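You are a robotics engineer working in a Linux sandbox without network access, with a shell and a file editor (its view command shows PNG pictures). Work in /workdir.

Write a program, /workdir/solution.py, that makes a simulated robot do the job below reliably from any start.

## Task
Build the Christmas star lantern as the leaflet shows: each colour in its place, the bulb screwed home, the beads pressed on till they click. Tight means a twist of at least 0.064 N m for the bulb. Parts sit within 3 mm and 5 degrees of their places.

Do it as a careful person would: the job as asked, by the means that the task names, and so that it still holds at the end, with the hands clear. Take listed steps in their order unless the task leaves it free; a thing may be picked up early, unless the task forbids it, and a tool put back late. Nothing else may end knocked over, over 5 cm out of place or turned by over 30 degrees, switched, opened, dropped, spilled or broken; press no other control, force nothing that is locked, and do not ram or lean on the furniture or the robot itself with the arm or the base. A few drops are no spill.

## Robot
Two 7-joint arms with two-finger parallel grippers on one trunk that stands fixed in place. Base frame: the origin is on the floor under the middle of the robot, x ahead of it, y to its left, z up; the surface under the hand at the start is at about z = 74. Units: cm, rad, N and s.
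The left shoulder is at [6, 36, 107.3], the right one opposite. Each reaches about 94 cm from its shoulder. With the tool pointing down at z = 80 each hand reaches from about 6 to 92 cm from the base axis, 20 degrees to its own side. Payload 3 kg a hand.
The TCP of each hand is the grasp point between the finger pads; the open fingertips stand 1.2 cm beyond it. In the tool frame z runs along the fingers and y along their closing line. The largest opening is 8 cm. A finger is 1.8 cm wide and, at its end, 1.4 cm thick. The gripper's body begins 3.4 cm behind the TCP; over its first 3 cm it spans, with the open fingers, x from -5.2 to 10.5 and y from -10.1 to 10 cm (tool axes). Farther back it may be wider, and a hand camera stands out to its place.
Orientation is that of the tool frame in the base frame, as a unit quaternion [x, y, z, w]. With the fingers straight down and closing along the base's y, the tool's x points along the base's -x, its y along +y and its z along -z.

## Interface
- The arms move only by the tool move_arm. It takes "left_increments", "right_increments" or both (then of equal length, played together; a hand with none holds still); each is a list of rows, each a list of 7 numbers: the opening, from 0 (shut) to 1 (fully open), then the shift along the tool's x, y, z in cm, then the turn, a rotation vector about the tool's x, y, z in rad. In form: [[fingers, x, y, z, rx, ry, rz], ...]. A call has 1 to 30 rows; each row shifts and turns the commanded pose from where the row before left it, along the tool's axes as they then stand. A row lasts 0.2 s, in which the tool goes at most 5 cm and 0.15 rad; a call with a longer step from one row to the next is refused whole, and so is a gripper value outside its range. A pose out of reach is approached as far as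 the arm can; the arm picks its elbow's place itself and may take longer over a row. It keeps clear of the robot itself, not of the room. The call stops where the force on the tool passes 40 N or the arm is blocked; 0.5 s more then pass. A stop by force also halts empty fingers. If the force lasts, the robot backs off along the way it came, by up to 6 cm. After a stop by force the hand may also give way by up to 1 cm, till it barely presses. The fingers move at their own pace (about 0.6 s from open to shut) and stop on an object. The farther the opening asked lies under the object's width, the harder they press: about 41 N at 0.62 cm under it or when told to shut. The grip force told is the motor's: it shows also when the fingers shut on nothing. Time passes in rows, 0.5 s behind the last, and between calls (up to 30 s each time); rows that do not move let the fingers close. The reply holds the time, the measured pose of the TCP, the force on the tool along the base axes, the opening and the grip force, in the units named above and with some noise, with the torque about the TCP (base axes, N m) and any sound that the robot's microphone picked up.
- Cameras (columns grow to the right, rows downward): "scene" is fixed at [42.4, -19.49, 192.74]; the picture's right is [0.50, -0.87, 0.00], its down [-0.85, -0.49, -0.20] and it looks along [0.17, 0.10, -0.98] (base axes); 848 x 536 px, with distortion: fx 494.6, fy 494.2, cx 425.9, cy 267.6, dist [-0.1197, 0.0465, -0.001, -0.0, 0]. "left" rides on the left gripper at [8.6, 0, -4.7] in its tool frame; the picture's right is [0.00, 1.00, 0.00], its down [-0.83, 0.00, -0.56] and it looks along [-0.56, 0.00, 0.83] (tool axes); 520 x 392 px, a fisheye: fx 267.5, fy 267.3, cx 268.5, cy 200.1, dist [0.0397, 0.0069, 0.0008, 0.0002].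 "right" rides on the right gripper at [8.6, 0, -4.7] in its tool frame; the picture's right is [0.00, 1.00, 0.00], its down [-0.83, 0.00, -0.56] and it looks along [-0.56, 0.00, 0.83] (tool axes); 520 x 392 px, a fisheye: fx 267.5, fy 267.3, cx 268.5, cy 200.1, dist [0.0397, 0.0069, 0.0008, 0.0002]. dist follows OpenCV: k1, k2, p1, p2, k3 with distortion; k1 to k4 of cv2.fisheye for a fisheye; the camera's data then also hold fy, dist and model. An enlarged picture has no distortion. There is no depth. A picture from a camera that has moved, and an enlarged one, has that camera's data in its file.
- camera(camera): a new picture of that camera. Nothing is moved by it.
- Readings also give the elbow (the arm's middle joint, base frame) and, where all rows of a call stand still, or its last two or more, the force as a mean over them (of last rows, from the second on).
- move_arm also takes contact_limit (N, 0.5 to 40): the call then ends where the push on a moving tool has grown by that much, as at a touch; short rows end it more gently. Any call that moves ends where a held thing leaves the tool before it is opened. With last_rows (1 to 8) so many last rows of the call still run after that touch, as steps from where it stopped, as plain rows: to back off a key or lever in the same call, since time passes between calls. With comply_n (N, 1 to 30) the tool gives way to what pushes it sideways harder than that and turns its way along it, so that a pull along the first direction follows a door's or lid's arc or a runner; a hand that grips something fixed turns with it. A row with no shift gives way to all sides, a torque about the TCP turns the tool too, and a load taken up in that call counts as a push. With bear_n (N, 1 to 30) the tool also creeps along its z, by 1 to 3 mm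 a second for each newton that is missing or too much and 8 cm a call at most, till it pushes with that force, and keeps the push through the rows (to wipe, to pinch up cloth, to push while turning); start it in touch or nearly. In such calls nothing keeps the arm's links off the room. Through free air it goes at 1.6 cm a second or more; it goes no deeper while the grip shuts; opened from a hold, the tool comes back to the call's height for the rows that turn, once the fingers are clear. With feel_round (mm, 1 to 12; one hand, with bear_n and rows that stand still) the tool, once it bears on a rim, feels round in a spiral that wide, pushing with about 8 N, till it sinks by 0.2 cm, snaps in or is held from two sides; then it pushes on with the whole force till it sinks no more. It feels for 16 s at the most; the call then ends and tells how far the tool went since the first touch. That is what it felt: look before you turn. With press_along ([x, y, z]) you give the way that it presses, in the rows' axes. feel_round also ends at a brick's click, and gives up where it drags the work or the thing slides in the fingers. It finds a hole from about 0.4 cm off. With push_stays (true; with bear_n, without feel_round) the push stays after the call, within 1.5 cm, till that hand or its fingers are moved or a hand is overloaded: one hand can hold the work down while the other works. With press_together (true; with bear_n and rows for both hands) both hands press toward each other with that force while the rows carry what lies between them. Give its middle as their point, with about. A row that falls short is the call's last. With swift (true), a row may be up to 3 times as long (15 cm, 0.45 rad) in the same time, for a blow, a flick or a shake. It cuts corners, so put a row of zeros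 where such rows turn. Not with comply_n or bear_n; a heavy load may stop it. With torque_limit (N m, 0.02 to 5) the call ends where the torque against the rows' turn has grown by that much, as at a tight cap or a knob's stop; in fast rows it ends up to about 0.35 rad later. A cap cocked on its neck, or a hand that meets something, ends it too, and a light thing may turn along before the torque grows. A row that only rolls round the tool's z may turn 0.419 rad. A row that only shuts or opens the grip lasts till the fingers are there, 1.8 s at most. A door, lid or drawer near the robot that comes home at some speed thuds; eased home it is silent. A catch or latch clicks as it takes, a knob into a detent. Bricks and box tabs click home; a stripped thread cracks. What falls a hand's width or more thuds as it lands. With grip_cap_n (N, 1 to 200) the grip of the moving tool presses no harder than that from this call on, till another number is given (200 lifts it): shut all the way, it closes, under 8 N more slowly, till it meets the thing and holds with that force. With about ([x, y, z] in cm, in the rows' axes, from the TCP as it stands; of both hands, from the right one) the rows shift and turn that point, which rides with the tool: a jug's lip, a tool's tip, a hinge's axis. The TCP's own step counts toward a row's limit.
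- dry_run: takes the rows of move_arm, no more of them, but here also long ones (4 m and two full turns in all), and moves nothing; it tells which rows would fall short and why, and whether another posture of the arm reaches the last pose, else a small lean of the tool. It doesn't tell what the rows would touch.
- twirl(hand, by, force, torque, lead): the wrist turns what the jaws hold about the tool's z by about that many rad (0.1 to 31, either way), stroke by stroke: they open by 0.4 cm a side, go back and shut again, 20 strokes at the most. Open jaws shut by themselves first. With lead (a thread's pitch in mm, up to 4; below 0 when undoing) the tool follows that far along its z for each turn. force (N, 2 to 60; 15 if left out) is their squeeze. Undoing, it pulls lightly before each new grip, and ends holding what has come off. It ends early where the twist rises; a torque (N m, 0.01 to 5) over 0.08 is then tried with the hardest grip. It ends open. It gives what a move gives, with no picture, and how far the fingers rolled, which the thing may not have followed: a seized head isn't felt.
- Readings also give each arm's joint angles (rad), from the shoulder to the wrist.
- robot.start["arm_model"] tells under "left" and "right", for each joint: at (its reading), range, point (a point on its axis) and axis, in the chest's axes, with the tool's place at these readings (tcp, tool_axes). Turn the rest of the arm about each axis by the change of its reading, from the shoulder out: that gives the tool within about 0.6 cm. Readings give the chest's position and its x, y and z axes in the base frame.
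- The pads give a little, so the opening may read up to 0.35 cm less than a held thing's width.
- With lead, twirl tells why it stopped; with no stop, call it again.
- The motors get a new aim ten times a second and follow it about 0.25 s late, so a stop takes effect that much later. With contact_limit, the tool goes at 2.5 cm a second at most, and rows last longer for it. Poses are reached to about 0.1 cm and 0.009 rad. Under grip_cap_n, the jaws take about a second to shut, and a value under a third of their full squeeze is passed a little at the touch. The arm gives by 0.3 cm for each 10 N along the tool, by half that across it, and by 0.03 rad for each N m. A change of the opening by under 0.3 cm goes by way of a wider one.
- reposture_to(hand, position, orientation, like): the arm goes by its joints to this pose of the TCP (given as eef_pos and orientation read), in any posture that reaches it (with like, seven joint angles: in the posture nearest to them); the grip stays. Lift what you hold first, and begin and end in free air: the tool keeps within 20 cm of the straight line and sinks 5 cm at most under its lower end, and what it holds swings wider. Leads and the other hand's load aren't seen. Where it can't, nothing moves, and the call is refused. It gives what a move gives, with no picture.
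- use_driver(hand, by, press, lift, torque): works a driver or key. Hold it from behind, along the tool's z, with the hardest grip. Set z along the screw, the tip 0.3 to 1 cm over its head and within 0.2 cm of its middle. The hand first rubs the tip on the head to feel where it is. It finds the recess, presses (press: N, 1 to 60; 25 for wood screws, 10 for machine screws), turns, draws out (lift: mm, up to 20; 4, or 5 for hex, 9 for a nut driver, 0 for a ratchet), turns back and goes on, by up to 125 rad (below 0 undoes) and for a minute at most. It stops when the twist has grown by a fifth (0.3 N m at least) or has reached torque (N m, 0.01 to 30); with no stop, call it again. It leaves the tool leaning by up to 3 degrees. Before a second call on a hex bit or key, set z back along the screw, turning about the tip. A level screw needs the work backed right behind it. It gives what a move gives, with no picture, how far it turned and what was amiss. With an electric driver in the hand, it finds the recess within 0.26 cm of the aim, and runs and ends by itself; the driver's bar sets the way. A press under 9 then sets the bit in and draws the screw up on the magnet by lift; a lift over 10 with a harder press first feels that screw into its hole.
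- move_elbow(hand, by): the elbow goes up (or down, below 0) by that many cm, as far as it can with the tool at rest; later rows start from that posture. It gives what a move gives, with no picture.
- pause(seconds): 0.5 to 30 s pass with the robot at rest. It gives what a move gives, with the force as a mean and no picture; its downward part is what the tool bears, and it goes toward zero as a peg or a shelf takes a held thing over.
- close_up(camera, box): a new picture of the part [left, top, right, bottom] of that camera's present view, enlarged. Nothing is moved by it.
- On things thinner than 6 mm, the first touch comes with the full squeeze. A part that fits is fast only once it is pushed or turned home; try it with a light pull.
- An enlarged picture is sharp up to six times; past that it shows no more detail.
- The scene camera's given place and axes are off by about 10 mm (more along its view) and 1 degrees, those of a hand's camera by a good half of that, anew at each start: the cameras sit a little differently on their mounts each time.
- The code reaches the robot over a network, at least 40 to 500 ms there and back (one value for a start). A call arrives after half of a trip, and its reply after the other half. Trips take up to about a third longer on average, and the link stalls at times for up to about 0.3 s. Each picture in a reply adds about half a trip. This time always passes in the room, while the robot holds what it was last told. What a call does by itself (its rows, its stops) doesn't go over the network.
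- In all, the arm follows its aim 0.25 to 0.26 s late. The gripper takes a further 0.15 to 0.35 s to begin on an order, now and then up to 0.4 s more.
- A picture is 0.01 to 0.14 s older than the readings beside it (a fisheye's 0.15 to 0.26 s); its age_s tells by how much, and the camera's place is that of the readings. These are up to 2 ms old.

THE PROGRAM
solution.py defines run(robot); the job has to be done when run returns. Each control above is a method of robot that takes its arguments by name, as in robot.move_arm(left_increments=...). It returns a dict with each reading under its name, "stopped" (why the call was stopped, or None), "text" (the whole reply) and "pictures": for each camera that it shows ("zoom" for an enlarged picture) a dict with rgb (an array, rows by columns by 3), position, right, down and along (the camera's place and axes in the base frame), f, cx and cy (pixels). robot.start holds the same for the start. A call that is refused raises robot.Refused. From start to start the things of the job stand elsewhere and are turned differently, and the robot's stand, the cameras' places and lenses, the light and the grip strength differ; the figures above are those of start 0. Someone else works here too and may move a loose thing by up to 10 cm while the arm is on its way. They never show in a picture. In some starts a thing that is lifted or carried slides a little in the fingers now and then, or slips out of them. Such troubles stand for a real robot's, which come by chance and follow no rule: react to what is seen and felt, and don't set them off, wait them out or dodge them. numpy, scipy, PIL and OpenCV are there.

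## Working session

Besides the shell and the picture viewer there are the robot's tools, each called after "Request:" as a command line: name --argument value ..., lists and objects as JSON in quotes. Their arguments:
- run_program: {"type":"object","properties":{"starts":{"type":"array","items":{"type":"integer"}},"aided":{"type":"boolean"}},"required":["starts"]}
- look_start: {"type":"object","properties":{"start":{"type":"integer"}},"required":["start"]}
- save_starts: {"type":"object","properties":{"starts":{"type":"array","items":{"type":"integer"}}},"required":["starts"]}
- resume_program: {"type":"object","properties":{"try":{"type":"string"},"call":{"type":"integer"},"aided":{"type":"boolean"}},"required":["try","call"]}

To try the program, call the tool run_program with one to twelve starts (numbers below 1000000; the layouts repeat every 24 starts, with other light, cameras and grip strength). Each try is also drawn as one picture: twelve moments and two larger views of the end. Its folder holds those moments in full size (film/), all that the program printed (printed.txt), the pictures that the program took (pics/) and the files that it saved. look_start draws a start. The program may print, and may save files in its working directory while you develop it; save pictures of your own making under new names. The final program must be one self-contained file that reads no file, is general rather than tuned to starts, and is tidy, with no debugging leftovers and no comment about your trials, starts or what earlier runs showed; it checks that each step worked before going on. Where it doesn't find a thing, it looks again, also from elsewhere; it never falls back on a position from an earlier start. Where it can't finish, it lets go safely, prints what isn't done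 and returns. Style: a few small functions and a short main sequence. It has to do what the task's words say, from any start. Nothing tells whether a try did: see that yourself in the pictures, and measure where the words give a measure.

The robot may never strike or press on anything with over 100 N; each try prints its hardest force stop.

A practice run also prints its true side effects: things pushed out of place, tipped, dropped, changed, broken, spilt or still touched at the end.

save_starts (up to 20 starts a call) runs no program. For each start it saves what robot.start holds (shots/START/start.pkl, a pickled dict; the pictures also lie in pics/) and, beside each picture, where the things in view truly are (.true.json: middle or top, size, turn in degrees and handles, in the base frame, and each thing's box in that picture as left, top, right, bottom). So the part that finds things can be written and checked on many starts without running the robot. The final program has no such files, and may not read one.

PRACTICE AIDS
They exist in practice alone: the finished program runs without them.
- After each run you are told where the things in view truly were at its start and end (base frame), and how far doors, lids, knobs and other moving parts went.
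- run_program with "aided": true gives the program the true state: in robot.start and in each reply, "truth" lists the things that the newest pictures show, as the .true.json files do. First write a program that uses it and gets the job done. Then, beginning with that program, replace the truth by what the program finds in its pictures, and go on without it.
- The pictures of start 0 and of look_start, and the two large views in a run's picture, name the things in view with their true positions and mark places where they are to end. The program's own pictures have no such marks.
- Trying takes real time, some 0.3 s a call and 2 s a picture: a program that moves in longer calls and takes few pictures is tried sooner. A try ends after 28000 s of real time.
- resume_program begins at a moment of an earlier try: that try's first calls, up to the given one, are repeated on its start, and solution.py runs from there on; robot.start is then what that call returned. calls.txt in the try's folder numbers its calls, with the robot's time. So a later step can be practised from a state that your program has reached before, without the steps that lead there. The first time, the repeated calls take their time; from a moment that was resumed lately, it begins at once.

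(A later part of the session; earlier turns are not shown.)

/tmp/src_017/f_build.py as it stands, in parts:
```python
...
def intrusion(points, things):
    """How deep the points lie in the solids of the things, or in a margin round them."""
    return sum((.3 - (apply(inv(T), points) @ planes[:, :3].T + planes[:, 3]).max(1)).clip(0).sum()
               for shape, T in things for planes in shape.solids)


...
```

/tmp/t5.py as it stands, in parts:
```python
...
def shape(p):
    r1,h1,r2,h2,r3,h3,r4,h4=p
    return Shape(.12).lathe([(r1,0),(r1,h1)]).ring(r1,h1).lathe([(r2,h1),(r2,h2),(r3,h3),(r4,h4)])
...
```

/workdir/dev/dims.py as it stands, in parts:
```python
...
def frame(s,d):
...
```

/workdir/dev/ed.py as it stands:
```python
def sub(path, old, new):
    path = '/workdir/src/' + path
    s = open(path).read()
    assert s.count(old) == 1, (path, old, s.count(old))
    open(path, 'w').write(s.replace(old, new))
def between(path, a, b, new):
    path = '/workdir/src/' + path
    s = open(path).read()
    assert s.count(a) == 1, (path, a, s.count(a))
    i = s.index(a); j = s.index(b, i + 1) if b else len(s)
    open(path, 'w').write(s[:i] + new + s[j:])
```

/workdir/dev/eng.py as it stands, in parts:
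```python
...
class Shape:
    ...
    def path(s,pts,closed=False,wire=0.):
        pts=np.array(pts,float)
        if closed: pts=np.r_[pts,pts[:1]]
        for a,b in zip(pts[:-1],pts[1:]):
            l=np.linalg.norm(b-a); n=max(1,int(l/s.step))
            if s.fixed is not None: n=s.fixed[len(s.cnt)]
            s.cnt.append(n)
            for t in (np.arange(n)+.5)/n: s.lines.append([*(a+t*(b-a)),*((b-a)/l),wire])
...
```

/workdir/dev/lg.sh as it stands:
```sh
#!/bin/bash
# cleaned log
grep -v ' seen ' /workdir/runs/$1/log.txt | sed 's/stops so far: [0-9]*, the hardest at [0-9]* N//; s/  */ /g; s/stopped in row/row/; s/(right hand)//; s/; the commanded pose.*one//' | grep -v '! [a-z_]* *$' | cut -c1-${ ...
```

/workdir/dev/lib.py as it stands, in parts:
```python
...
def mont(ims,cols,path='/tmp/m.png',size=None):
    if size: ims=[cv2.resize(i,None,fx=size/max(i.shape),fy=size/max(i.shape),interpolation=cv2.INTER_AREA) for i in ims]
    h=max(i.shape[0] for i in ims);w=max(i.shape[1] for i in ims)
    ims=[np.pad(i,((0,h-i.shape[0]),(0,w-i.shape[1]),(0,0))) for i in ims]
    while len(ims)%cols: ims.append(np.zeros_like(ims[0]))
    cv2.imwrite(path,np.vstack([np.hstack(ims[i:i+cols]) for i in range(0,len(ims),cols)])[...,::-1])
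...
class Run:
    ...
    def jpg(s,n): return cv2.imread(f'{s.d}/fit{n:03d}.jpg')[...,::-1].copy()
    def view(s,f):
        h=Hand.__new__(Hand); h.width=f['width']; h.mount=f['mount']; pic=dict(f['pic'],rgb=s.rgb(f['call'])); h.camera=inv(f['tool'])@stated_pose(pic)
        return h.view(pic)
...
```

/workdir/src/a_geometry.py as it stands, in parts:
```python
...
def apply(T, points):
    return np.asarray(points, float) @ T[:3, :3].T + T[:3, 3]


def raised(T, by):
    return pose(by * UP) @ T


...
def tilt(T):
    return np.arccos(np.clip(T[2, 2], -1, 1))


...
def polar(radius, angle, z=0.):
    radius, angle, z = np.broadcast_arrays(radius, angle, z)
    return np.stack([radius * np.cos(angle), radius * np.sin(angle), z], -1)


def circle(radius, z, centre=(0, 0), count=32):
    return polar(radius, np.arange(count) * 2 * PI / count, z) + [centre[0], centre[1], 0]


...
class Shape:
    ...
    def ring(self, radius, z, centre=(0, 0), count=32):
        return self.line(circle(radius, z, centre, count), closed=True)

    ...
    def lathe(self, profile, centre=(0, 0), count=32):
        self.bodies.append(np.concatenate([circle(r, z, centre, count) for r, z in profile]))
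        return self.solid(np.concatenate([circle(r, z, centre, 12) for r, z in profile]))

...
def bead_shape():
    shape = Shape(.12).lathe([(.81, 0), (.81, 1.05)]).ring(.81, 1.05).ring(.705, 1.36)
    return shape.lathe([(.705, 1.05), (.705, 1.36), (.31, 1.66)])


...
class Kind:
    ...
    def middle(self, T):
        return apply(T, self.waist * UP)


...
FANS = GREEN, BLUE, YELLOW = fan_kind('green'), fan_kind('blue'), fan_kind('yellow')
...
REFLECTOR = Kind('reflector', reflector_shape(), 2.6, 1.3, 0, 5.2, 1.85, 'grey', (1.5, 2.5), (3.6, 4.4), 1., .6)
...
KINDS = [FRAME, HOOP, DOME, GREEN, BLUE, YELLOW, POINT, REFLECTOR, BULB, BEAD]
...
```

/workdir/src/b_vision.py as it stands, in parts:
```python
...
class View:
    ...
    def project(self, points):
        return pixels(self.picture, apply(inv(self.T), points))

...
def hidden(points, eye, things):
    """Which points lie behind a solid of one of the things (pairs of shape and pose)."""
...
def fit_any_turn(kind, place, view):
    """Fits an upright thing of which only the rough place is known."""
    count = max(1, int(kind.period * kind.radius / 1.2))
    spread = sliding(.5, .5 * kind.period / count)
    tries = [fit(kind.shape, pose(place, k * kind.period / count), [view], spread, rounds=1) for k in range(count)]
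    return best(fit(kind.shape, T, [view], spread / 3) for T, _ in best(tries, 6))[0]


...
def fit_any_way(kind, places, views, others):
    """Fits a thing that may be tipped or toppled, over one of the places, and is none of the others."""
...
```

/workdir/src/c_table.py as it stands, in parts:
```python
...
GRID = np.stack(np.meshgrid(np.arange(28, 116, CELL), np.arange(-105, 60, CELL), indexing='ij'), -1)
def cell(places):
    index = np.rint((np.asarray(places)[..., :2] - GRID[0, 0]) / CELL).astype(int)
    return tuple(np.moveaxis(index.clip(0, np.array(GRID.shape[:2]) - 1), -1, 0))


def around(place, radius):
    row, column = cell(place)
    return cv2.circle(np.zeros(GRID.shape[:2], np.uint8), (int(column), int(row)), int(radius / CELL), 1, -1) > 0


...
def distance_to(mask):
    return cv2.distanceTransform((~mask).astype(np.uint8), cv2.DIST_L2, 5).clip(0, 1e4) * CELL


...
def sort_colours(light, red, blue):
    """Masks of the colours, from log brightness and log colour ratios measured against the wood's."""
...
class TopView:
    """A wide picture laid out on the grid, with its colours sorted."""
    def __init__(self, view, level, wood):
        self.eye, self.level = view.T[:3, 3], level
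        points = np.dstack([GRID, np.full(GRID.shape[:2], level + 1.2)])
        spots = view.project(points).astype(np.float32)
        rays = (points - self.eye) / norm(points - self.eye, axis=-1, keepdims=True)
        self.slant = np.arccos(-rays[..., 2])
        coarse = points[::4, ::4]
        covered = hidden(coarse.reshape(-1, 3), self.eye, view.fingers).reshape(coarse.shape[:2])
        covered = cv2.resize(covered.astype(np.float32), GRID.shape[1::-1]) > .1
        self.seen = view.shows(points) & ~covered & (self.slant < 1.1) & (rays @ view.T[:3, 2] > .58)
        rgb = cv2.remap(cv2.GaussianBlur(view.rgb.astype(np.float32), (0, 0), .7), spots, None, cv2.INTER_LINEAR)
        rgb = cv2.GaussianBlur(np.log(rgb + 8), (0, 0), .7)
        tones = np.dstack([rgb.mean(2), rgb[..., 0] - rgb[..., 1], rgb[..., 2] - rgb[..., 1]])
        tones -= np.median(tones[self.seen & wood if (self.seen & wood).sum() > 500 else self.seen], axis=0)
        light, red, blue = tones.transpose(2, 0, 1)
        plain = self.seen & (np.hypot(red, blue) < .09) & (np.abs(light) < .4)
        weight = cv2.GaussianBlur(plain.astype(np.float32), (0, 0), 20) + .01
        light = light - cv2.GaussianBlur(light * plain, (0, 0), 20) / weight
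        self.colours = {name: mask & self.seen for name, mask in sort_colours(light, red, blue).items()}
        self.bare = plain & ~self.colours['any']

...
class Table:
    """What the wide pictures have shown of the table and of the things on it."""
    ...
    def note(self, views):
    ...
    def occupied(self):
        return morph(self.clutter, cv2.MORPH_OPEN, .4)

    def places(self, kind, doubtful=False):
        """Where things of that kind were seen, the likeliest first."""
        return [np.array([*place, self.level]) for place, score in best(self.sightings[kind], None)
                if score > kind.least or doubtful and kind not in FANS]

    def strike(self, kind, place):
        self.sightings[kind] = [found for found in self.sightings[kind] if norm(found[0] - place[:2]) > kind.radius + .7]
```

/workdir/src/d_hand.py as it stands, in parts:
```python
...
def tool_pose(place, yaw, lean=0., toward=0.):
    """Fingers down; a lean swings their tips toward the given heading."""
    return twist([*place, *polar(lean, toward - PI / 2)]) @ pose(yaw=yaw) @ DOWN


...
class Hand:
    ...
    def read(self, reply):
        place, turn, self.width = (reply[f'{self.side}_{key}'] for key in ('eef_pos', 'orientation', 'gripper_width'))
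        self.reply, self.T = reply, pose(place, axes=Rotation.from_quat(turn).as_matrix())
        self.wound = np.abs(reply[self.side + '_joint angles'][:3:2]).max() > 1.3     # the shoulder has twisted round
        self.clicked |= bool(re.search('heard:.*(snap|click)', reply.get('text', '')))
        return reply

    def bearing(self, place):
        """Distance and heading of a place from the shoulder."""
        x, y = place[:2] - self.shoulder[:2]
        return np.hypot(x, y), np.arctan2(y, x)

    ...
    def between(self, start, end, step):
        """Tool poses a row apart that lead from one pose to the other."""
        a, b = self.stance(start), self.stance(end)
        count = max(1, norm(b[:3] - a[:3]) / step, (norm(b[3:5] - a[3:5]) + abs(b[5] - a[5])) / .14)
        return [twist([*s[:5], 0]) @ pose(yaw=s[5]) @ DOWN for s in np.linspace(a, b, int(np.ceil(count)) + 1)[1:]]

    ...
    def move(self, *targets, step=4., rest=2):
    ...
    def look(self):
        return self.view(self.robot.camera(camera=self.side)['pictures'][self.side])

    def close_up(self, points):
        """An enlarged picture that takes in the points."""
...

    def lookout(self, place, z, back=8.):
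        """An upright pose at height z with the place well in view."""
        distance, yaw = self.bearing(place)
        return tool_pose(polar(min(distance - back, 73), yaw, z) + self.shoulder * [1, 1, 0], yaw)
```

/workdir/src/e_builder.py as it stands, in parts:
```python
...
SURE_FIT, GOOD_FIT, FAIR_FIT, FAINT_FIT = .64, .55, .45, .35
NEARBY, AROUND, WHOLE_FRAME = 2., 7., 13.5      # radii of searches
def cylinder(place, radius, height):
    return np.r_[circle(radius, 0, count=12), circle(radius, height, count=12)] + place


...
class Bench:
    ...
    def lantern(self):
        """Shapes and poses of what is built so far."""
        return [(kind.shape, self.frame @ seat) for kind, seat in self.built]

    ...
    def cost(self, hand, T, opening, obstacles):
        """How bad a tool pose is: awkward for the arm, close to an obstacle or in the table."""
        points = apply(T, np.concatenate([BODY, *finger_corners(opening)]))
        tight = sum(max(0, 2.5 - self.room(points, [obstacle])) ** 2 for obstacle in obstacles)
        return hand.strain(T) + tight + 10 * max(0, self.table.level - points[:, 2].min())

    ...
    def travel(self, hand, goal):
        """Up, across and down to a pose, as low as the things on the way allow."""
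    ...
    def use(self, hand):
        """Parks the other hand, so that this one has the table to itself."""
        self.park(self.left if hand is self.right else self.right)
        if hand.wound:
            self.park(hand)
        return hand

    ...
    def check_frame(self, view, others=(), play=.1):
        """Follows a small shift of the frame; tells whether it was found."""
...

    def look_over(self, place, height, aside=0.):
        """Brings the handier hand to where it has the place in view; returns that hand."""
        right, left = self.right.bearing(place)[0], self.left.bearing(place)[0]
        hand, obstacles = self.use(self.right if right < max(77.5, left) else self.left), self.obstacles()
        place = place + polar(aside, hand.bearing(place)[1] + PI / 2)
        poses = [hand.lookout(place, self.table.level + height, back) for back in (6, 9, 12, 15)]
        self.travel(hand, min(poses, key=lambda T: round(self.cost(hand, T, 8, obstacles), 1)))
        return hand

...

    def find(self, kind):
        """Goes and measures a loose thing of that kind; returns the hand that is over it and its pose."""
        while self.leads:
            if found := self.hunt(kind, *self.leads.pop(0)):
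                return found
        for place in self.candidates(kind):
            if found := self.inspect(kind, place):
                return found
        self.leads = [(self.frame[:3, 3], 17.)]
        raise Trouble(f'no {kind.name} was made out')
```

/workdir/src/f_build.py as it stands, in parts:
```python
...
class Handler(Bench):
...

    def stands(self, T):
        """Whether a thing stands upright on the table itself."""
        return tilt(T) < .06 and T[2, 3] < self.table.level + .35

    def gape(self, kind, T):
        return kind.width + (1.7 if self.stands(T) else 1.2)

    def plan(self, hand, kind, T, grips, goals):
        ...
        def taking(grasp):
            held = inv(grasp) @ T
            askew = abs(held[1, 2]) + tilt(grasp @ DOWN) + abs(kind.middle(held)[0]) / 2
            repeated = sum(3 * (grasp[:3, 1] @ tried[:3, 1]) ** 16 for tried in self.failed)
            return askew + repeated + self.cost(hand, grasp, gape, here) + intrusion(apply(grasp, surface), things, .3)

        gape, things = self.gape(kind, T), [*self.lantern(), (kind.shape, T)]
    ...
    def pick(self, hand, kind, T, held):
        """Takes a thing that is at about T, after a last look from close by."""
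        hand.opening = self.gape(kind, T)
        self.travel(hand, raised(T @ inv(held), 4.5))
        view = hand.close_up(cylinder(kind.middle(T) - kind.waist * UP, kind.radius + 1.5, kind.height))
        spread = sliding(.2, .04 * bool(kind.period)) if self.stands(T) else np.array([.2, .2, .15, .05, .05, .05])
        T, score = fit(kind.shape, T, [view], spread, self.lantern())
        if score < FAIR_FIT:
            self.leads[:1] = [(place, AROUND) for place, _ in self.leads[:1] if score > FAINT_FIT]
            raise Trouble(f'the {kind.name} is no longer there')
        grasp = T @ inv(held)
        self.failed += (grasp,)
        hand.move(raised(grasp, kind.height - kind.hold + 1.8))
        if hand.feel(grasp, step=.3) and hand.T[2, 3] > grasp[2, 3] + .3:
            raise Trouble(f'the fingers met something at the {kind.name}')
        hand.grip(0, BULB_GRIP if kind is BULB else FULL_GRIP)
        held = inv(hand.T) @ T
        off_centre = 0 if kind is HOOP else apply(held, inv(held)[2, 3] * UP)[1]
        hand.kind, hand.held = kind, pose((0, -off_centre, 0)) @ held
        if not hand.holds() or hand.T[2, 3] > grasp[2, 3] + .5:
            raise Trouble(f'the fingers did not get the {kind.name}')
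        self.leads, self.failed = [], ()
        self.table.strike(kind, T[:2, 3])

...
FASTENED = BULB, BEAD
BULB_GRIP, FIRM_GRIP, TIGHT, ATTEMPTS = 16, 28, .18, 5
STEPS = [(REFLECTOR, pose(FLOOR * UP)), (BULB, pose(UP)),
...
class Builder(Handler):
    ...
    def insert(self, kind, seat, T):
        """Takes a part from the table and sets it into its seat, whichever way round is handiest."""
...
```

```bash
cd /workdir; W=150 dev/lg.sh 020_start111 | grep -E "^\[(4[89]|5[0-9]|8[0-4]) "; python3 - <<'E'
exec(open('/workdir/dev/lib.py').read())
r=Run('020_start111')
wides=[f for f in r.fits if f['who']=='wide']
print([f['call'] for f in wides])
tb=Table()
P=np.array([90.1,15.8,75.]); c=cell(P); ims=[]
groups=[wides[:6],wides[6:13],[wides[13]],[wides[14]],wides[15:21],[wides[21]]]
for g in groups:
    vs=[r.view(f) for f in g]; tb.note(vs); tb.level=74.06
    print([f['call'] for f in g],[(p.round(1),round(float(s),2)) for p,s in tb.sightings[REFLECTOR]],'leaf',distance_to(tb.leaflet)[c], 'top',tb.top[c])
    if len(g)==1:
        v=vs[0]; tv=TopView(v,tb.level,tb.top&~tb.leaflet)
        rgb=cv2.remap(v.rgb,v.project(np.dstack([GRID,np.full(GRID.shape[:2],75.2)])).astype(np.float32),None,1)
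        sl=np.s_[c[0]-70:c[0]+70,c[1]-70:c[1]+70]
        b=np.dstack([tv.colours['grey'][sl],tv.colours['any'][sl],tb.leaflet[sl]]).astype(np.uint8)*255
        ims+=[v.rgb]+[cv2.resize(x,None,fx=2.8,fy=2.8,interpolation=cv2.INTER_NEAREST) for x in(rgb[sl],b)]
mont(ims,3,size=400)
E
```

```text
[49 121s] move l [ 36. 50. 107.87 0. 0. 0.44] err [ 0.046 0.043 -0.078 -0.001 0.004 -0.003] w 8.0 J [-0.449, -0.702, 0.009]
[52 126s] move r [ 45.33 -44.81 94.47 0. 0. -0.22] err [ 0.049 0.014 -0.068 0. 0.002 -0. ] w 8.01 J [-0.431, -0.232, 0.22]
[56 132s] move r [ 44. -56. 107.87 0. 0. -0.48] err [0.076 0.016 0.102 0. 0. 0. ] w 8.01 J [-0.604, -0.367, 0.112]
[57 136s] move l [76.96 18.85 94.47 0. 0. -0.24] err [-0.036 0.125 0.172 0.002 -0.002 -0.001] w 8.0 J [-0.009, 0.724, 0.333]
[83 190s] move l [76.95 18.81 94.47 0. 0. -0.24] err [-0.069 0.112 -0.018 0. 0. 0.003] w 8.0 J [-0.127, 0.763, 0.508]
[5, 9, 13, 18, 20, 22, 33, 35, 37, 41, 44, 46, 48, 53, 58, 65, 69, 71, 76, 78, 80, 84, 89, 91, 94, 114, 118, 124, 126, 129, 131, 135, 138, 140, 145, 148, 150, 152, 155, 161, 163, 167, 170, 172, 177, 196, 200, 204, 208, 215, 219, 221, 228, 233, 236, 240, 244, 249, 251, 253, 255, 260, 264, 269]
[5, 9, 13, 18, 20, 22] [(array([89.2, 14. ]), 0.39)] leaf 6.0393786 top True
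[33, 35, 37, 41, 44, 46, 48] [(array([90. , 15.9]), 0.4), (array([ 51.4, -46.1]), 0.55)] leaf 6.035039 top True
[53] [(array([90. , 15.9]), 0.4)] leaf 6.035039 top True
[58] [] leaf 6.035039 top True
[65, 69, 71, 76, 78, 80] [(array([65.9, 35.2]), 0.3), (array([90. , 15.6]), 0.47), (array([ 40.8, -70.8]), 0.31), (array([ 56., -35.]), 0.37), (array([ 57.8, -31.4]), 0.37)] leaf 5.677519 top True
[84] [(array([65.9, 35.2]), 0.3), (array([ 40.8, -70.8]), 0.31), (array([ 56., -35.]), 0.37), (array([ 57.8, -31.4]), 0.37)] leaf 5.677519 top True
```

View /tmp/m.png

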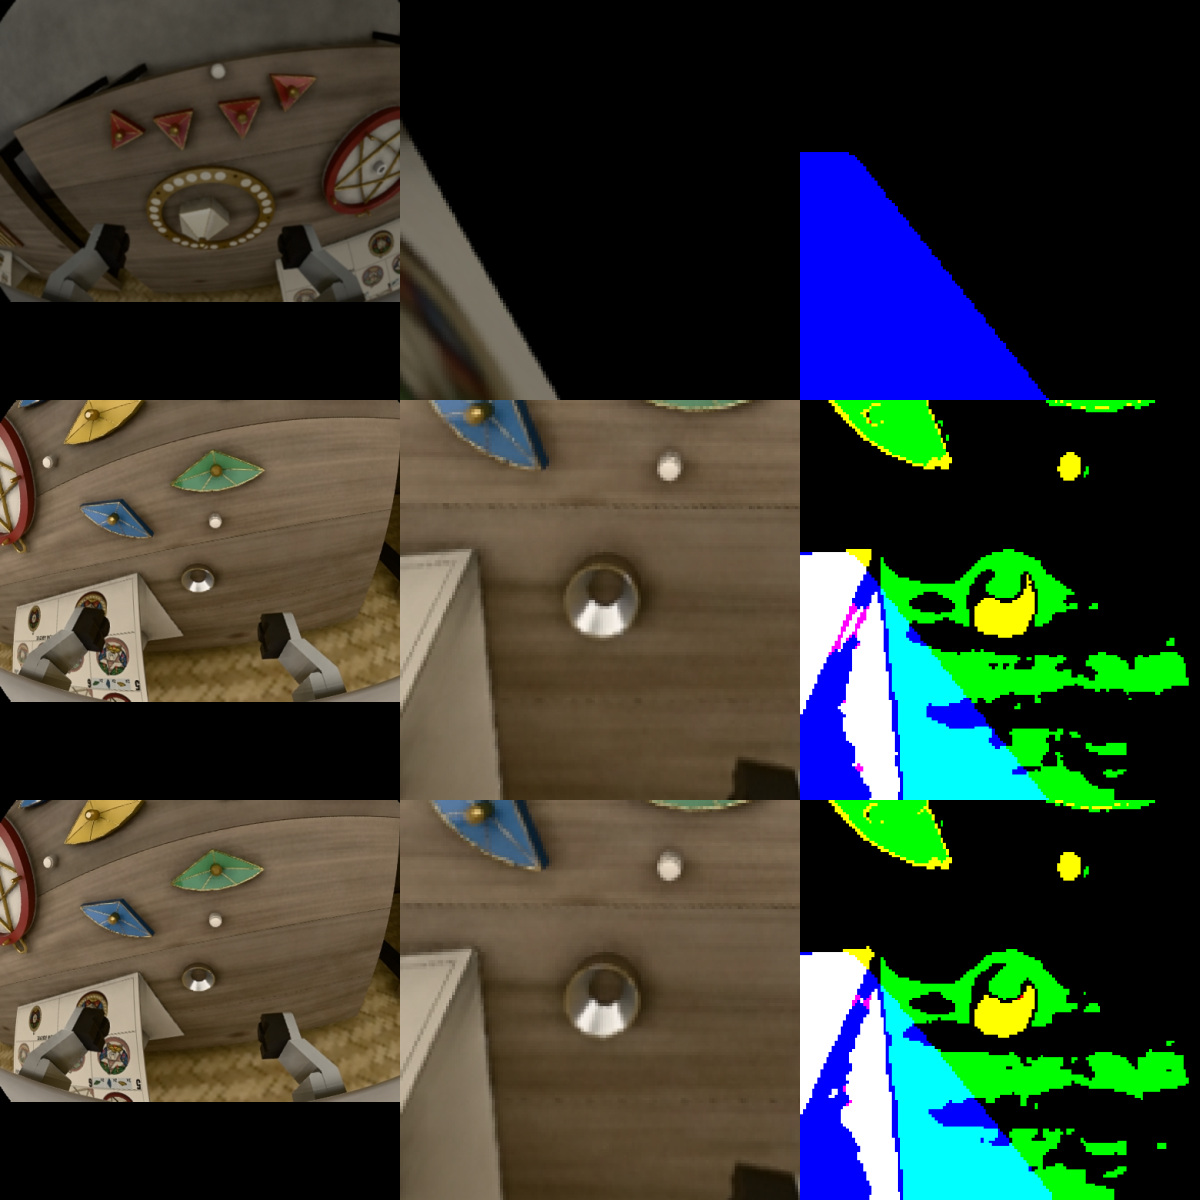

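```bash
cd /workdir; for x in "114 702 760" "115 472 600" "116 667 750"; do set -- $x; echo == $1; W=175 dev/lg.sh 020_start$1 | awk -v a=$2 -v b=$3 '{n=substr($1,2)+0} n>=a&&n<=b' | grep -v "move [lr] .* 10[78]\.\| move l" | sed 's/err \[[^]]*\]//; s/J \[.*//' | awk '!/way#/ || (c++%2==0)' | cut -c1-130 | head -44; done; grep " seen " runs/020_start114/log.txt | tail -7 | sed 's/seen.*\(bea:.*\)/\1/' | cut -c1-150
```

```text
== 114
[702 1729s] grip r (3.9699999999999998,) w 3.98 0.0 F [-0.1, -0.3, -0.2]
[702 1729s] DROPPED bead [55.7 -4.4 74.1]
[703 1731s] move r [55.78 -4.35 85.45 -0.54 0.45 0.87]  w 3.98 
[720 1778s] move r [42.66 -0.95 92.85 0. 0. 0.76]  w 3.98 
[722 1778s] any#211 inspect bead 0.24 at [46.95 3.64 74.05] moved [-0.055 0.237 0.002 0. 0. 0. ]
[737 1820s] move r [42.85 -0.94 92.85 0. 0. 0.76]  w 3.98 
[739 1820s] any#212 inspect bead 0.26 at [46.98 3.66 74.05] moved [-0.019 0.262 -0. -0. 0. 0. ]
[756 1869s] move r [42.66 -0.95 92.85 0. 0. 0.76]  w 3.98 
[758 1869s] any#213 inspect bead 0.25 at [47.04 3.62 74.05] moved [ 0.037 0.225 0.001 0. -0. 0. ]
[758 1869s] TROUBLE no bead was made out
[759 1874s] move r [ 63.08 -28.82 102.75 0. 0. 0.13]  w 3.98 
== 115
[472 1103s] grip r (3.99,) w 3.97 0.1 F [-0.4, 0.2, -0.4]
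[472 1103s] DROPPED bead [ 68.9 -12.4 74.1]
[473 1104s] move r [ 68.98 -12.42 85.5 0. -0.01 0.52]  w 3.97 
[492 1152s] move r [ 61.31 -31.78 100.33 0. 0. 0.08]  w 3.97 
[494 1154s] move r [ 59.44 -21.12 100.33 0. 0. 0.27]  w 3.97 
[495 1154s] fit#173 check_frame hoop 0.95 at [ 66.27 -25.54 76.39] moved [ 0.031 -0.118 -0.006 -0. 0. 0.001]
[495 1154s] way#174 hunt bead 0.48 at [ 68.33 -13.33 75.55] moved [ 2.126 12.065 1.47 -0.923 1.737 0.59 ]
[495 1154s] tilt 1.92, 3520 places, 33 s [([77.4, -26.8, 78.0], 0)]
[496 1186s] move r [ 64.57 -18.05 92.28 0. 0. 0.3 ]  w 3.97 
[498 1188s] move r [60.78 -7.79 92.28 0. 0. 0.48]  w 3.97 
[499 1188s] way#176 hunt bead 0.59 at [ 68.86 -12.58 74.16] moved [-0.142 0.023 0.084 -0.024 -0.016 -3.011]
[499 1188s] tilt 0.02, 78 places, 15 s [([77.4, -26.8, 78.0], 0)]
[500 1206s] move r [ 65.81 -25.57 93.86 -0.06 0.34 0.17]  w 3.97 
[501 1206s] fit#178 check_frame hoop 0.96 at [ 66.33 -25.53 76.38] moved [ 0.057 0.017 -0.009 -0. 0. 0. ]
[502 1212s] move r [ 68.88 -12.56 80.26 -0.01 0.02 1.35]  w 3.29 
[503 1212s] fit#179 pick bead 0.00 at [ 68.86 -12.58 74.16] moved [ 0. -0. 0. -0. 0. -0.]
[503 1212s] TROUBLE the bead is no longer there
[504 1216s] move r [ 65.93 -21.4 95.78 0. 0. 0.24]  w 3.29 
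[506 1218s] move r [ 62.07 -11.17 95.78 0. 0. 0.42]  w 3.29 
[507 1218s] way#180 hunt bead 0.47 at [ 68.87 -12.63 74.17] moved [-0.134 -0.226 0.091 -0.049 0.086 2.34 ]
[507 1218s] tilt 0.08, 952 places, 19 s [([77.4, -26.8, 78.0], 0)]
[508 1239s] move r [ 65.17 -19.75 92.28 0. 0. 0.27]  w 3.29 
[510 1241s] move r [61.35 -9.51 92.28 0. 0. 0.45]  w 3.29 
[511 1241s] way#182 hunt bead 0.51 at [ 68.26 -13.06 75.58] moved [-0.537 -0.459 1.509 -0.777 1.986 0.384]
[511 1241s] tilt 2.11, 81 places, 17 s [([77.4, -26.8, 78.0], 0)]
[512 1265s] move r [ 69.34 -12.16 80.5 0. -0. 0.7 ]  w 2.78 
[513 1265s] fit#184 pick bead 0.56 at [ 68.23 -13.06 75.59] moved [ 0.009 0.016 -0.023 -0.015 -0.049 -0.002]
[516 1268s] ! move_arm row 2 : the force on the tool passed its limit at 44 N (the readings are from after the stop) 
[516 1268s] move r [ 69.28 -12.16 77.97 0.04 -0.03 0.71]  w 2.77 
[516 1268s] TROUBLE the right arm did not get there: row 2 : the force on the tool passed its limit at 44 N (the readings are from
[517 1271s] move r [ 64.62 -17.99 92.28 0. 0. 0.3 ]  w 2.78 
[519 1273s] move r [60.82 -7.74 92.28 0. 0. 0.48]  w 2.78 
[520 1273s] way#185 hunt bead 0.54 at [ 68.84 -12.6 74.2 ] moved [-0.163 -0.202 0.126 -0.012 -0.009 -3.002]
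[520 1273s] tilt 0.01, 80 places, 15 s [([77.5, -26.8, 78.0], 0)]
[521 1290s] move r [ 65.87 -25.56 93.85 -0.06 0.34 0.17]  w 2.78 
[522 1290s] fit#187 check_frame hoop 0.96 at [ 66.4 -25.47 76.38] moved [ 0.066 0.062 -0.002 -0. 0. -0.005]
[523 1296s] move r [ 68.85 -12.59 80.3 -0.01 0.01 1.36]  w 3.31 
[524 1296s] fit#188 pick bead 0.00 at [ 68.84 -12.6 74.2 ] moved [ 0. -0. 0. -0. 0. 0.]
[524 1296s] TROUBLE the bead is no longer there
[525 1300s] move r [46.83 2.48 92.88 0. 0. 0.76]  w 3.31 
[527 1300s] any#189 inspect bead 0.77 at [51.48 6.69 74.07] moved [ 0.081 0.09 -0.007 -0. 0. -0. ]
[528 1304s] move r [ 65.94 -25.5 93.85 -0.06 0.34 0.17]  w 3.31 
[529 1304s] fit#190 check_frame hoop 0.96 at [ 66.39 -25.47 76.38] moved [-0.016 -0. 0.003 -0. -0. 0. ]
[530 1311s] move r [51.48 6.69 80.17 -0. 0. 1.57]  w 3.31 
== 116
[667 1555s] grip r (3.9299999999999997,) w 3.96 0.0 F [0.5, 0.4, -0.9]
[667 1555s] DROPPED bead [ 56. -22.2 74. ]
[668 1557s] move r [ 56.03 -22.21 85.39 -0.35 0.61 0.52]  w 3.96 
[685 1600s] move r [55.04 -2.58 92.82 0. 0. 0.6 ]  w 3.96 
[687 1600s] any#187 inspect bead 0.32 at [59.87 0.96 74.02] moved [ 0.071 0.159 -0.002 -0. -0. -0. ]
[688 1605s] move r [ 49.1 -21.87 92.82 0. 0. 0.32]  w 3.96 
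[690 1605s] any#188 inspect bead 0.39 at [ 54.74 -20.03 74.03] moved [ 0.141 -0.027 0.003 0. -0. 0. ]
[691 1609s] move r [ 51.18 -28.57 92.22 0. 0. 0.16]  w 3.96 
[695 1614s] move r [ 47.81 -18.52 92.22 0. 0. 0.4 ]  w 3.96 
[696 1614s] way#189 hunt bead 0.71 at [ 54.2 -19.39 74.82] moved [-0.398 0.606 0.795 0.607 1.507 -0.551]
[696 1614s] tilt 1.60, 80 places, 18 s [([60.0, 1.0, 74.7], 90)]
[697 1641s] move r [ 54.98 -20.1 79.94 0. 0. 2.4 ]  w 2.84 
[698 1641s] fit#191 pick bead 0.73 at [ 54.15 -19.3 74.71] moved [ 0.116 0.029 -0.095 0.03 -0.024 -0.002]
[701 1645s] move r [ 54.9 -20.02 77.25 -0.02 -0.02 2.37]  w 2.84 
[702 1648s] feel r {'step': 0.3} False  F [1.5, 0.8, 1.0] w 2.84
[703 1649s] grip r (0, 200) w 1.44 26.1 F [0.3, -0.2, -0.1]
[704 1655s] move r [ 60.79 -64.99 77.66 0. -0. -0.49]  w 1.44 
[705 1655s] fit#192 carry bead 0.56 at [ 61.73 -65.51 77.07] moved [-0.004 0.013 0.05 0. 0.002 0.001]
[705 1655s] fit#193 carry bead 0.58 at [ 61.69 -65.5 77.09] moved [-0.027 0.028 0.091 -0. 0.001 0.002]
[706 1661s] ! move_arm row 25 : TOUCH 
[706 1661s] feel r {'force': 2.5, 'step': 0.1} True  F [0.3, -0.2, -0.1] w 1.44
[707 1662s] grip r (2.44,) w 2.41 0.0 F [-0.2, -0.2, 0.8]
[708 1664s] move r [ 60.89 -65.02 79.85 0. 0. -0.48]  w 2.41 
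[709 1666s] move r [ 52.99 -67. 92.22 0. 0. -0.58]  w 2.41 
[711 1669s] move r [ 58.06 -57.41 92.22 0. 0. -0.39]  w 2.41 
[712 1669s] way#194 hunt bead 0.62 at [ 60.61 -64.91 75.04] moved [-0.188 0.09 1.021 0.442 1.885 -0.31 ]
[712 1669s] tilt 1.92, 81 places, 17 s [([60.0, 1.0, 74.7], 90)]
[714 1694s] move r [ 61.49 -65.35 80.03 0.27 0.54 2.68]  w 2.84 
[715 1694s] fit#196 pick bead 0.30 at [ 60.63 -64.9 75.13] moved [-0.089 0.015 -0.014 -0.041 -0.017 0.003]
[715 1694s] TROUBLE the bead is no longer there
[741 1754s] move r [ 55.5 -62.38 92.82 0. 0. -0.49]  w 2.84 
[743 1754s] any#197 inspect bead 0.39 at [ 61.19 -65.18 74.02] moved [ 0.19 0.023 -0. 0. 0. 0. ]
[744 1758s] move r [ 54.02 -65.59 92.22 0. 0. -0.55]  w 2.84 
[746 1761s] move r [ 59.14 -56.02 92.22 0. 0. -0.36]  w 2.84 
[747 1761s] way#198 hunt bead 0.61 at [ 60.62 -64.91 75.07] moved [-0.382 0.293 1.044 0.44 1.902 -0.338]
[747 1761s] tilt 1.94, 80 places, 18 s [([60.0, 1.0, 74.7], 90)]
[748 1785s] move r [ 61.49 -65.36 79.84 -0. -0. -0.83]  w 2.84 
[749 1785s] fit#200 pick bead 0.40 at [ 60.61 -64.83 75.1 ] moved [-0.016 0.061 -0.052 0.065 -0.052 -0.004]
[749 1785s] TROUBLE the bead is no longer there
[750 1788s] move r [ 52.84 -68.98 95.72 0. 0. -0.61]  w 2.84 
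[857 2184s]   bea:(47 3 0.9)
[883 2280s]   bea:(47 3 0.8)
[886 2299s]   bea:(47 3 0.9)
[904 2330s]   bea:(47 3 0.8),(81 -23 0.2)
[907 2351s]   bea:(47 3 0.9),(81 -23 0.2)
[910 2357s]   bea:(73 -8 0.5)
[912 2361s]   seen hoo:(101 10 0.3) yel:(80 -22 0.4),(48 19 0.7),(70 47 0.6),(81 47 0.4) ref:(38 -12 0.3) bul:(46 3 0.4)
```

```bash
cd /workdir; python3 - <<'E'
exec(open('/workdir/dev/lib.py').read())
ims=[]
for d,ns in (('020_start115',(176,177,178,182,184,187,202,204)),('020_start116',(189,191,192,193,194,195,196,197))):
    r=Run(d); ims+=[r.jpg(n) for n in ns]
mont(ims,4,size=330)
E
```

```text
(no output)
```

View /tmp/m.png

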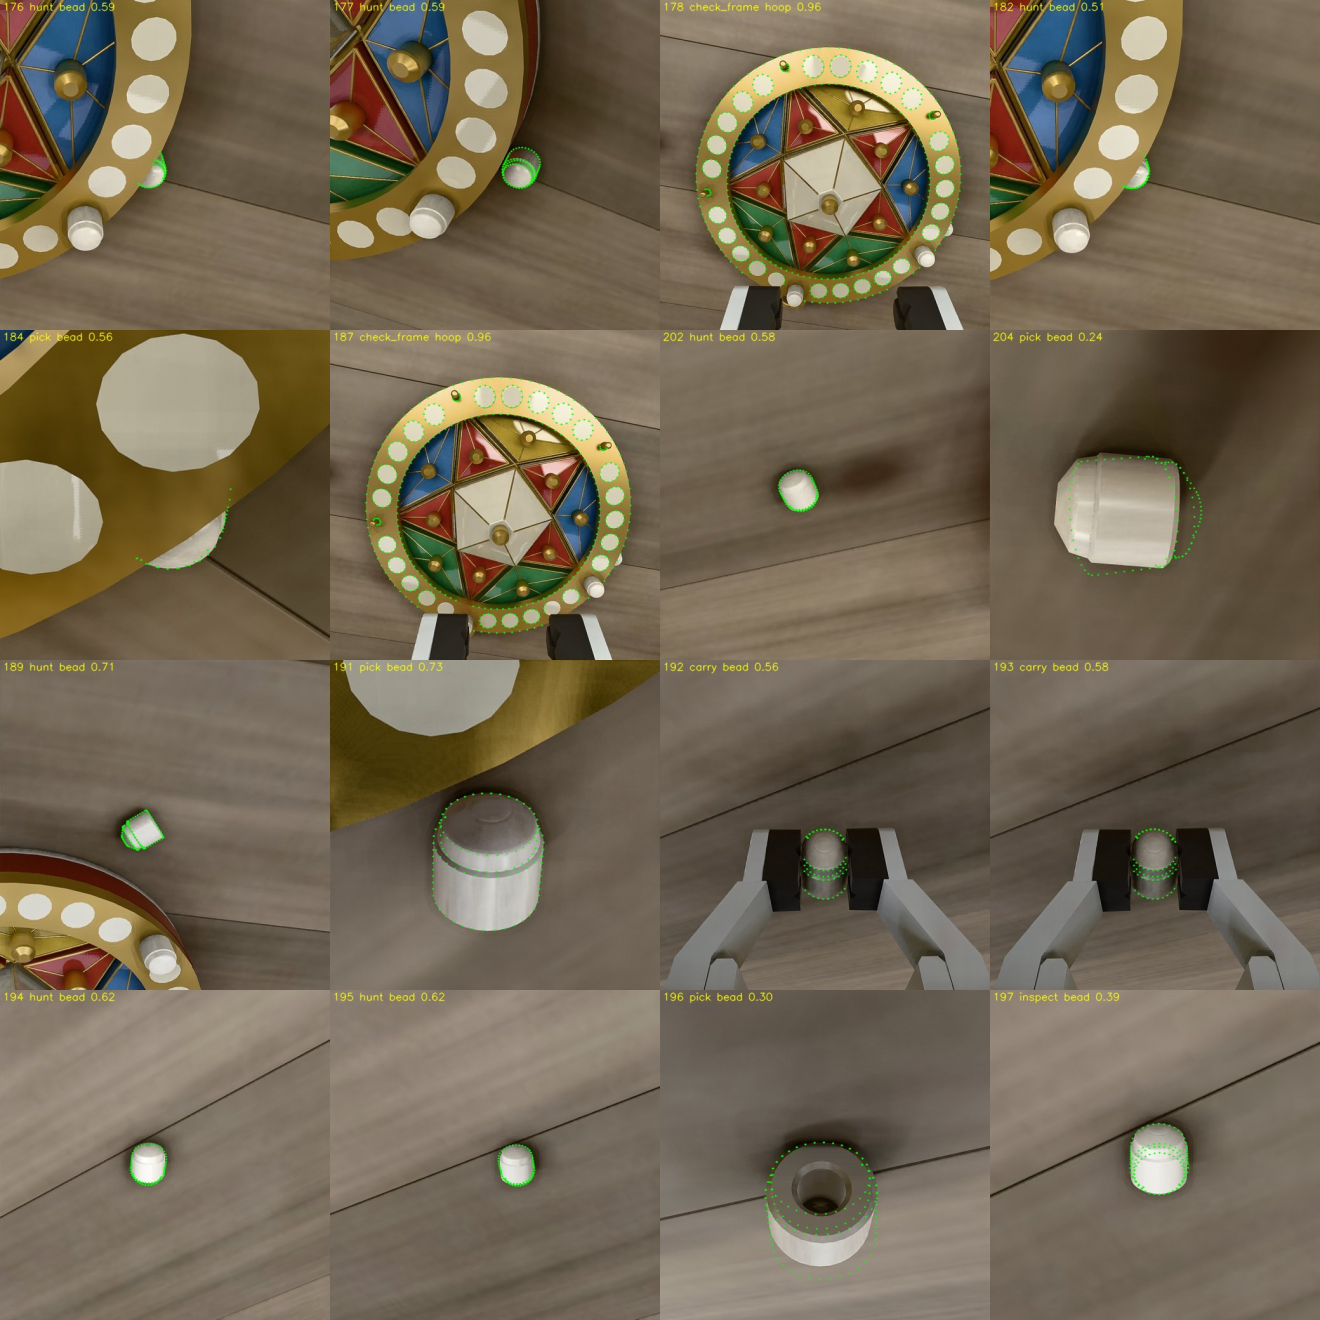

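```bash
cd /workdir; python3 - <<'E'
exec(open('/workdir/dev/ed.py').read())
# bead: foot and bore
sub('a_geometry.py', """    return shape.lathe([(.705, 1.05), (.705, 1.36), (.31, 1.66)])""",
    """    return shape.lathe([(.705, 1.05), (.705, 1.36), (.31, 1.66)]).ring(.81, 0).ring(.41, 0, count=16)""")
# local colour of the wood
between('c_table.py', "        light, red, blue = tones.transpose(2, 0, 1)\n", "        self.bare = ", """        plain = self.seen & (norm(tones[..., 1:], axis=2) < .09) & (np.abs(tones[..., 0]) < .4)
        weight = cv2.GaussianBlur(plain.astype(np.float32), (0, 0), 20) + .01
        tones -= cv2.GaussianBlur(tones * plain[..., None], (0, 0), 20) / weight[..., None]
        self.colours = {name: mask & self.seen for name, mask in sort_colours(*tones.transpose(2, 0, 1)).items()}
""")
between('d_hand.py', "    def lookout(", None, '''    def lookout(self, place, z, back, turn=0.):
        """An upright pose at height z with the place well in view, turned round it from the shoulder's side."""
        distance, yaw = self.bearing(place)
        return tool_pose(polar(-max(back, distance - 73), yaw + turn, z) + place * [1, 1, 0], yaw + turn)
''')
between('e_builder.py', "    def look_over(", "    def find(", '''    def screened(self, hand, T, points):
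        """The share of the points that the lantern hides from the camera of a hand at T."""
        return hidden(points, (T @ hand.camera)[:3, 3], self.lantern()).mean()

    def look_over(self, place, height, turns=(0.,)):
        """Brings the handier hand to where it has the place in view; returns that hand."""
        right, left = self.right.bearing(place)[0], self.left.bearing(place)[0]
        hand, obstacles = self.use(self.right if right < max(77.5, left) else self.left), self.obstacles()
        poses = [hand.lookout(place, self.table.level + height, back, turn) for turn in turns for back in (6, 9, 12, 15)]
        marks = circle(.6, .8, count=6) + place
        self.travel(hand, min(poses, key=lambda T: round(self.cost(hand, T, 8, obstacles) + self.screened(hand, T, marks), 1)))
        return hand

    def inspect(self, kind, place):
        """Measures a thing that was sighted at a place; returns the hand over it and its pose, if it is there."""
        hand = self.look_over(place, 18 + kind.radius)
        self.table.note([hand.look()])
        again = [seen for seen in self.table.places(kind, True) if norm(seen - place) < 4]
        if again or kind not in FANS:
            place = (again or [place])[0]
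            T, score = fit_any_turn(kind, place, hand.close_up(cylinder(place, kind.radius + 1.2, kind.height)))
            if score > SURE_FIT:
                return hand, T
        self.table.strike(kind, place)
        return self.hunt(kind, place, NEARBY) if again and (kind.waist or score > FAINT_FIT) else None

    def hunt(self, kind, place, radius):
        """Like inspect, for a thing that may lie any way, anywhere within the radius and on other things."""
        views, region = [], around(place, radius)
        self.hunts += 1
        for side in (-1, 1):
            turns = side * np.array([.4, .8, 1.2, 1.8]) + .25 * (self.hunts % 3 - 1)
            hand = self.look_over(place, 16 + kind.radius + .7 * radius, turns)
            views.append(hand.close_up(cylinder(place, radius + kind.radius + 1, kind.height + 2)))
        if kind in FANS:
            region &= TopView(hand.look(), self.table.level, self.table.top).colours[kind.colour]
        spots = GRID[::2, ::2][region[::2, ::2]]
        if not len(spots):
            return None
        if radius >= WHOLE_FRAME:
            self.check_frame(views[1], play=.3)
        T, score = fit_any_way(kind, np.insert(spots, 2, self.table.level, axis=1), views, self.lantern())
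        place = np.array([*kind.middle(T)[:2], self.table.level])
        if radius > NEARBY:
            return self.hunt(kind, place, NEARBY) if score > FAINT_FIT else None
        if score < FAIR_FIT:
            return None
        self.leads.insert(0, (place, NEARBY))
        return hand, T

''')
between('f_build.py', "    def stands(self, T):", "    def gape(", '''    def stands(self, T):
        """Whether a thing stands upright on the table itself, clear of the frame."""
        return tilt(T) < .06 and T[2, 3] < self.table.level + .35 and norm(T[:2, 3] - self.frame[:2, 3]) > 14.2

''')
sub('f_build.py', """            return askew + repeated + self.cost(hand, grasp, gape, here) + intrusion(apply(grasp, surface), things, .3)
""", """            blind = 0 if self.stands(T) else self.screened(hand, raised(grasp, 5), apply(T, circle(.6, .8, count=6)))
            return askew + repeated + blind + self.cost(hand, grasp, gape, here) + intrusion(apply(grasp, surface), things, .3)
""")
sub('f_build.py', "self.travel(hand, raised(T @ inv(held), 4.5))", "self.travel(hand, raised(T @ inv(held), 5))")
sub('f_build.py', "hand.move(raised(grasp, kind.height - kind.hold + 1.8))", "hand.move(raised(grasp, kind.height - kind.hold + 1.8 if self.stands(T) else 5))")
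sub('f_build.py', "TIGHT, ATTEMPTS = 16, 28, .18, 5", "TIGHT, ATTEMPTS = 16, 28, .18, 7")
E
cat > /tmp/a.py <<'E'
import sys
src=sys.argv[1]
lib=open('/workdir/dev/lib.py').read().replace('/workdir/src',src)
exec(lib)
for d in sorted(glob.glob('/workdir/runs/0[12]*_start1??')):
    d=os.path.basename(d)
    if d[:3] not in('012','016','017','019','020') or d=='020_start111': continue
    r=Run(d); w=[f for f in r.fits if f['who']=='wide'][:6]
    tb=Table(); tb.note([r.view(f) for f in w])
    want=dict(zip(KINDS,(1,1,1,2,2,1,5,1,1,5))); out=[]
    for k in KINDS:
        s=sorted((float(x) for _,x in tb.sightings[k]),reverse=True)+[0]*6
        out.append('%.2f/%.2f'%(s[want[k]-1],s[want[k]]))
    print(d[-3:],' '.join(o.replace('0.','.') for o in out),'%.3f'%(tb.occupied()&tb.top&~tb.leaflet).mean())
E
mkdir -p /tmp/src_prev; cp src/*.py /tmp/src_prev/; cp /tmp/src_017/c_table.py /tmp/c017.py; python3 - <<'E'
s=open('/workdir/src/c_table.py').read(); o=open('/tmp/c017.py').read()
a="        plain = self.seen & (norm"; b="        self.bare = "
new=s[:s.index(a)]+o[o.index("        light, red, blue = tones.transpose"):o.index(b)]+s[s.index(b):]
open('/tmp/src_prev/c_table.py','w').write(new)
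E
python3 /tmp/a.py /tmp/src_prev > /tmp/o1 & python3 /tmp/a.py /workdir/src > /tmp/o2; wait; echo frame hoop dome g b y point refl bulb bead; cat /tmp/o1; echo; cat /tmp/o2
```

```text
frame hoop dome g b y point refl bulb bead
100 .99/.00 1.00/.00 .61/.29 .99/.00 .98/.00 .88/.55 .81/.00 .97/.31 .95/.00 .51/.00 0.081
101 1.00/.00 .96/.00 .70/.00 .99/.00 .84/.00 1.00/.64 .89/.00 .77/.33 .81/.29 .68/.27 0.084
102 .90/.00 .94/.36 .93/.42 1.00/.00 .97/.00 .96/.74 .94/.00 .65/.00 .88/.32 .70/.37 0.102
103 .99/.00 .98/.00 .84/.50 .99/.00 .96/.00 1.00/.77 .76/.00 .91/.00 .81/.35 .67/.00 0.092
104 .97/.00 .97/.00 .82/.78 .99/.00 .97/.00 .95/.70 .94/.39 .96/.00 .90/.32 .67/.32 0.102
105 1.00/.00 .97/.00 .60/.31 .99/.00 .91/.00 .86/.61 .93/.00 .87/.31 .95/.35 .69/.00 0.088
106 .99/.00 .98/.00 .73/.30 1.00/.00 .87/.00 .91/.68 .00/.00 .97/.00 .90/.31 .54/.00 0.089
107 1.00/.00 .99/.00 .89/.31 .99/.00 .98/.00 1.00/.80 .78/.00 .79/.00 .83/.36 .55/.00 0.087
108 .99/.00 .90/.00 .87/.33 1.00/.00 .93/.00 .99/.56 .88/.00 .94/.00 .89/.00 .72/.24 0.088
109 1.00/.00 .96/.00 .82/.35 1.00/.00 .98/.00 1.00/.72 .94/.37 .86/.31 .85/.29 .72/.00 0.090
110 .99/.00 .95/.00 .87/.28 .98/.00 .98/.00 .98/.66 .86/.00 .77/.00 .88/.00 .72/.00 0.095
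111 1.00/.00 .92/.00 .94/.00 .99/.00 .98/.00 1.00/.67 .77/.00 .37/.00 .91/.59 .40/.00 0.085
112 1.00/.00 .95/.00 .80/.00 1.00/.00 .97/.00 .97/.71 .72/.00 .83/.00 .86/.35 .51/.00 0.091
113 .99/.00 .96/.00 .95/.30 .99/.00 .98/.00 1.00/.53 .93/.31 .89/.00 .86/.28 .70/.00 0.095
114 .99/.00 .96/.00 .80/.00 .99/.00 .98/.00 .95/.70 .82/.46 .73/.00 .89/.28 .54/.00 0.087
115 .98/.00 .00/.00 .86/.00 .99/.00 .91/.00 .99/.70 .79/.33 .83/.00 .74/.32 .68/.27 0.087
116 1.00/.00 .97/.00 .75/.00 .99/.00 .97/.00 .99/.71 .93/.00 .74/.00 .78/.32 .73/.00 0.083

100 .99/.00 1.00/.00 .61/.29 .99/.00 .98/.00 .86/.61 .82/.00 .97/.31 .95/.00 .51/.00 0.077
101 1.00/.00 .95/.00 .68/.00 .99/.00 .85/.00 1.00/.64 .90/.00 .70/.32 .81/.29 .68/.28 0.078
102 .90/.00 .93/.36 .93/.42 1.00/.00 .98/.00 .96/.72 .94/.00 .57/.00 .88/.32 .70/.37 0.095
103 .99/.00 .98/.00 .84/.53 .99/.00 .95/.00 1.00/.80 .76/.00 .91/.00 .84/.35 .67/.00 0.088
104 .97/.00 .98/.00 .81/.79 .99/.00 .97/.00 .93/.72 .94/.39 .96/.00 .91/.32 .67/.30 0.097
105 1.00/.00 .96/.00 .59/.31 .99/.00 .92/.00 .84/.63 .92/.00 .88/.31 .95/.35 .70/.41 0.085
106 .99/.00 .97/.00 .71/.30 1.00/.00 .88/.00 .90/.70 .00/.00 .97/.00 .90/.31 .53/.00 0.088
107 1.00/.00 .99/.00 .90/.31 .99/.00 .99/.00 .99/.82 .78/.00 .77/.00 .88/.36 .58/.00 0.083
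108 .99/.00 .89/.00 .87/.33 1.00/.00 .93/.00 .95/.59 .88/.00 .94/.00 .90/.00 .72/.29 0.082
109 1.00/.00 .95/.00 .83/.35 1.00/.00 .98/.00 .97/.71 .93/.37 .88/.00 .86/.29 .72/.00 0.083
110 .99/.00 .94/.00 .87/.28 .99/.00 .98/.00 .92/.76 .89/.00 .80/.00 .88/.00 .72/.00 0.085
111 1.00/.00 .91/.00 .94/.00 .99/.00 .99/.00 1.00/.72 .76/.00 .46/.00 .91/.66 .44/.00 0.080
112 1.00/.00 .94/.00 .80/.00 1.00/.00 .98/.00 .96/.73 .73/.00 .80/.00 .87/.35 .52/.00 0.085
113 .99/.00 .95/.00 .95/.30 .99/.00 .98/.00 1.00/.61 .93/.31 .90/.00 .86/.28 .70/.00 0.088
114 .99/.00 .94/.00 .80/.00 .99/.00 .99/.00 .88/.77 .82/.46 .65/.00 .88/.28 .54/.00 0.082
115 .98/.00 .97/.00 .86/.00 .99/.00 .97/.00 .99/.56 .80/.33 .84/.00 .73/.32 .68/.00 0.080
116 1.00/.00 .97/.00 .75/.00 .99/.00 .97/.00 .97/.74 .93/.00 .73/.00 .78/.32 .73/.00 0.081
```

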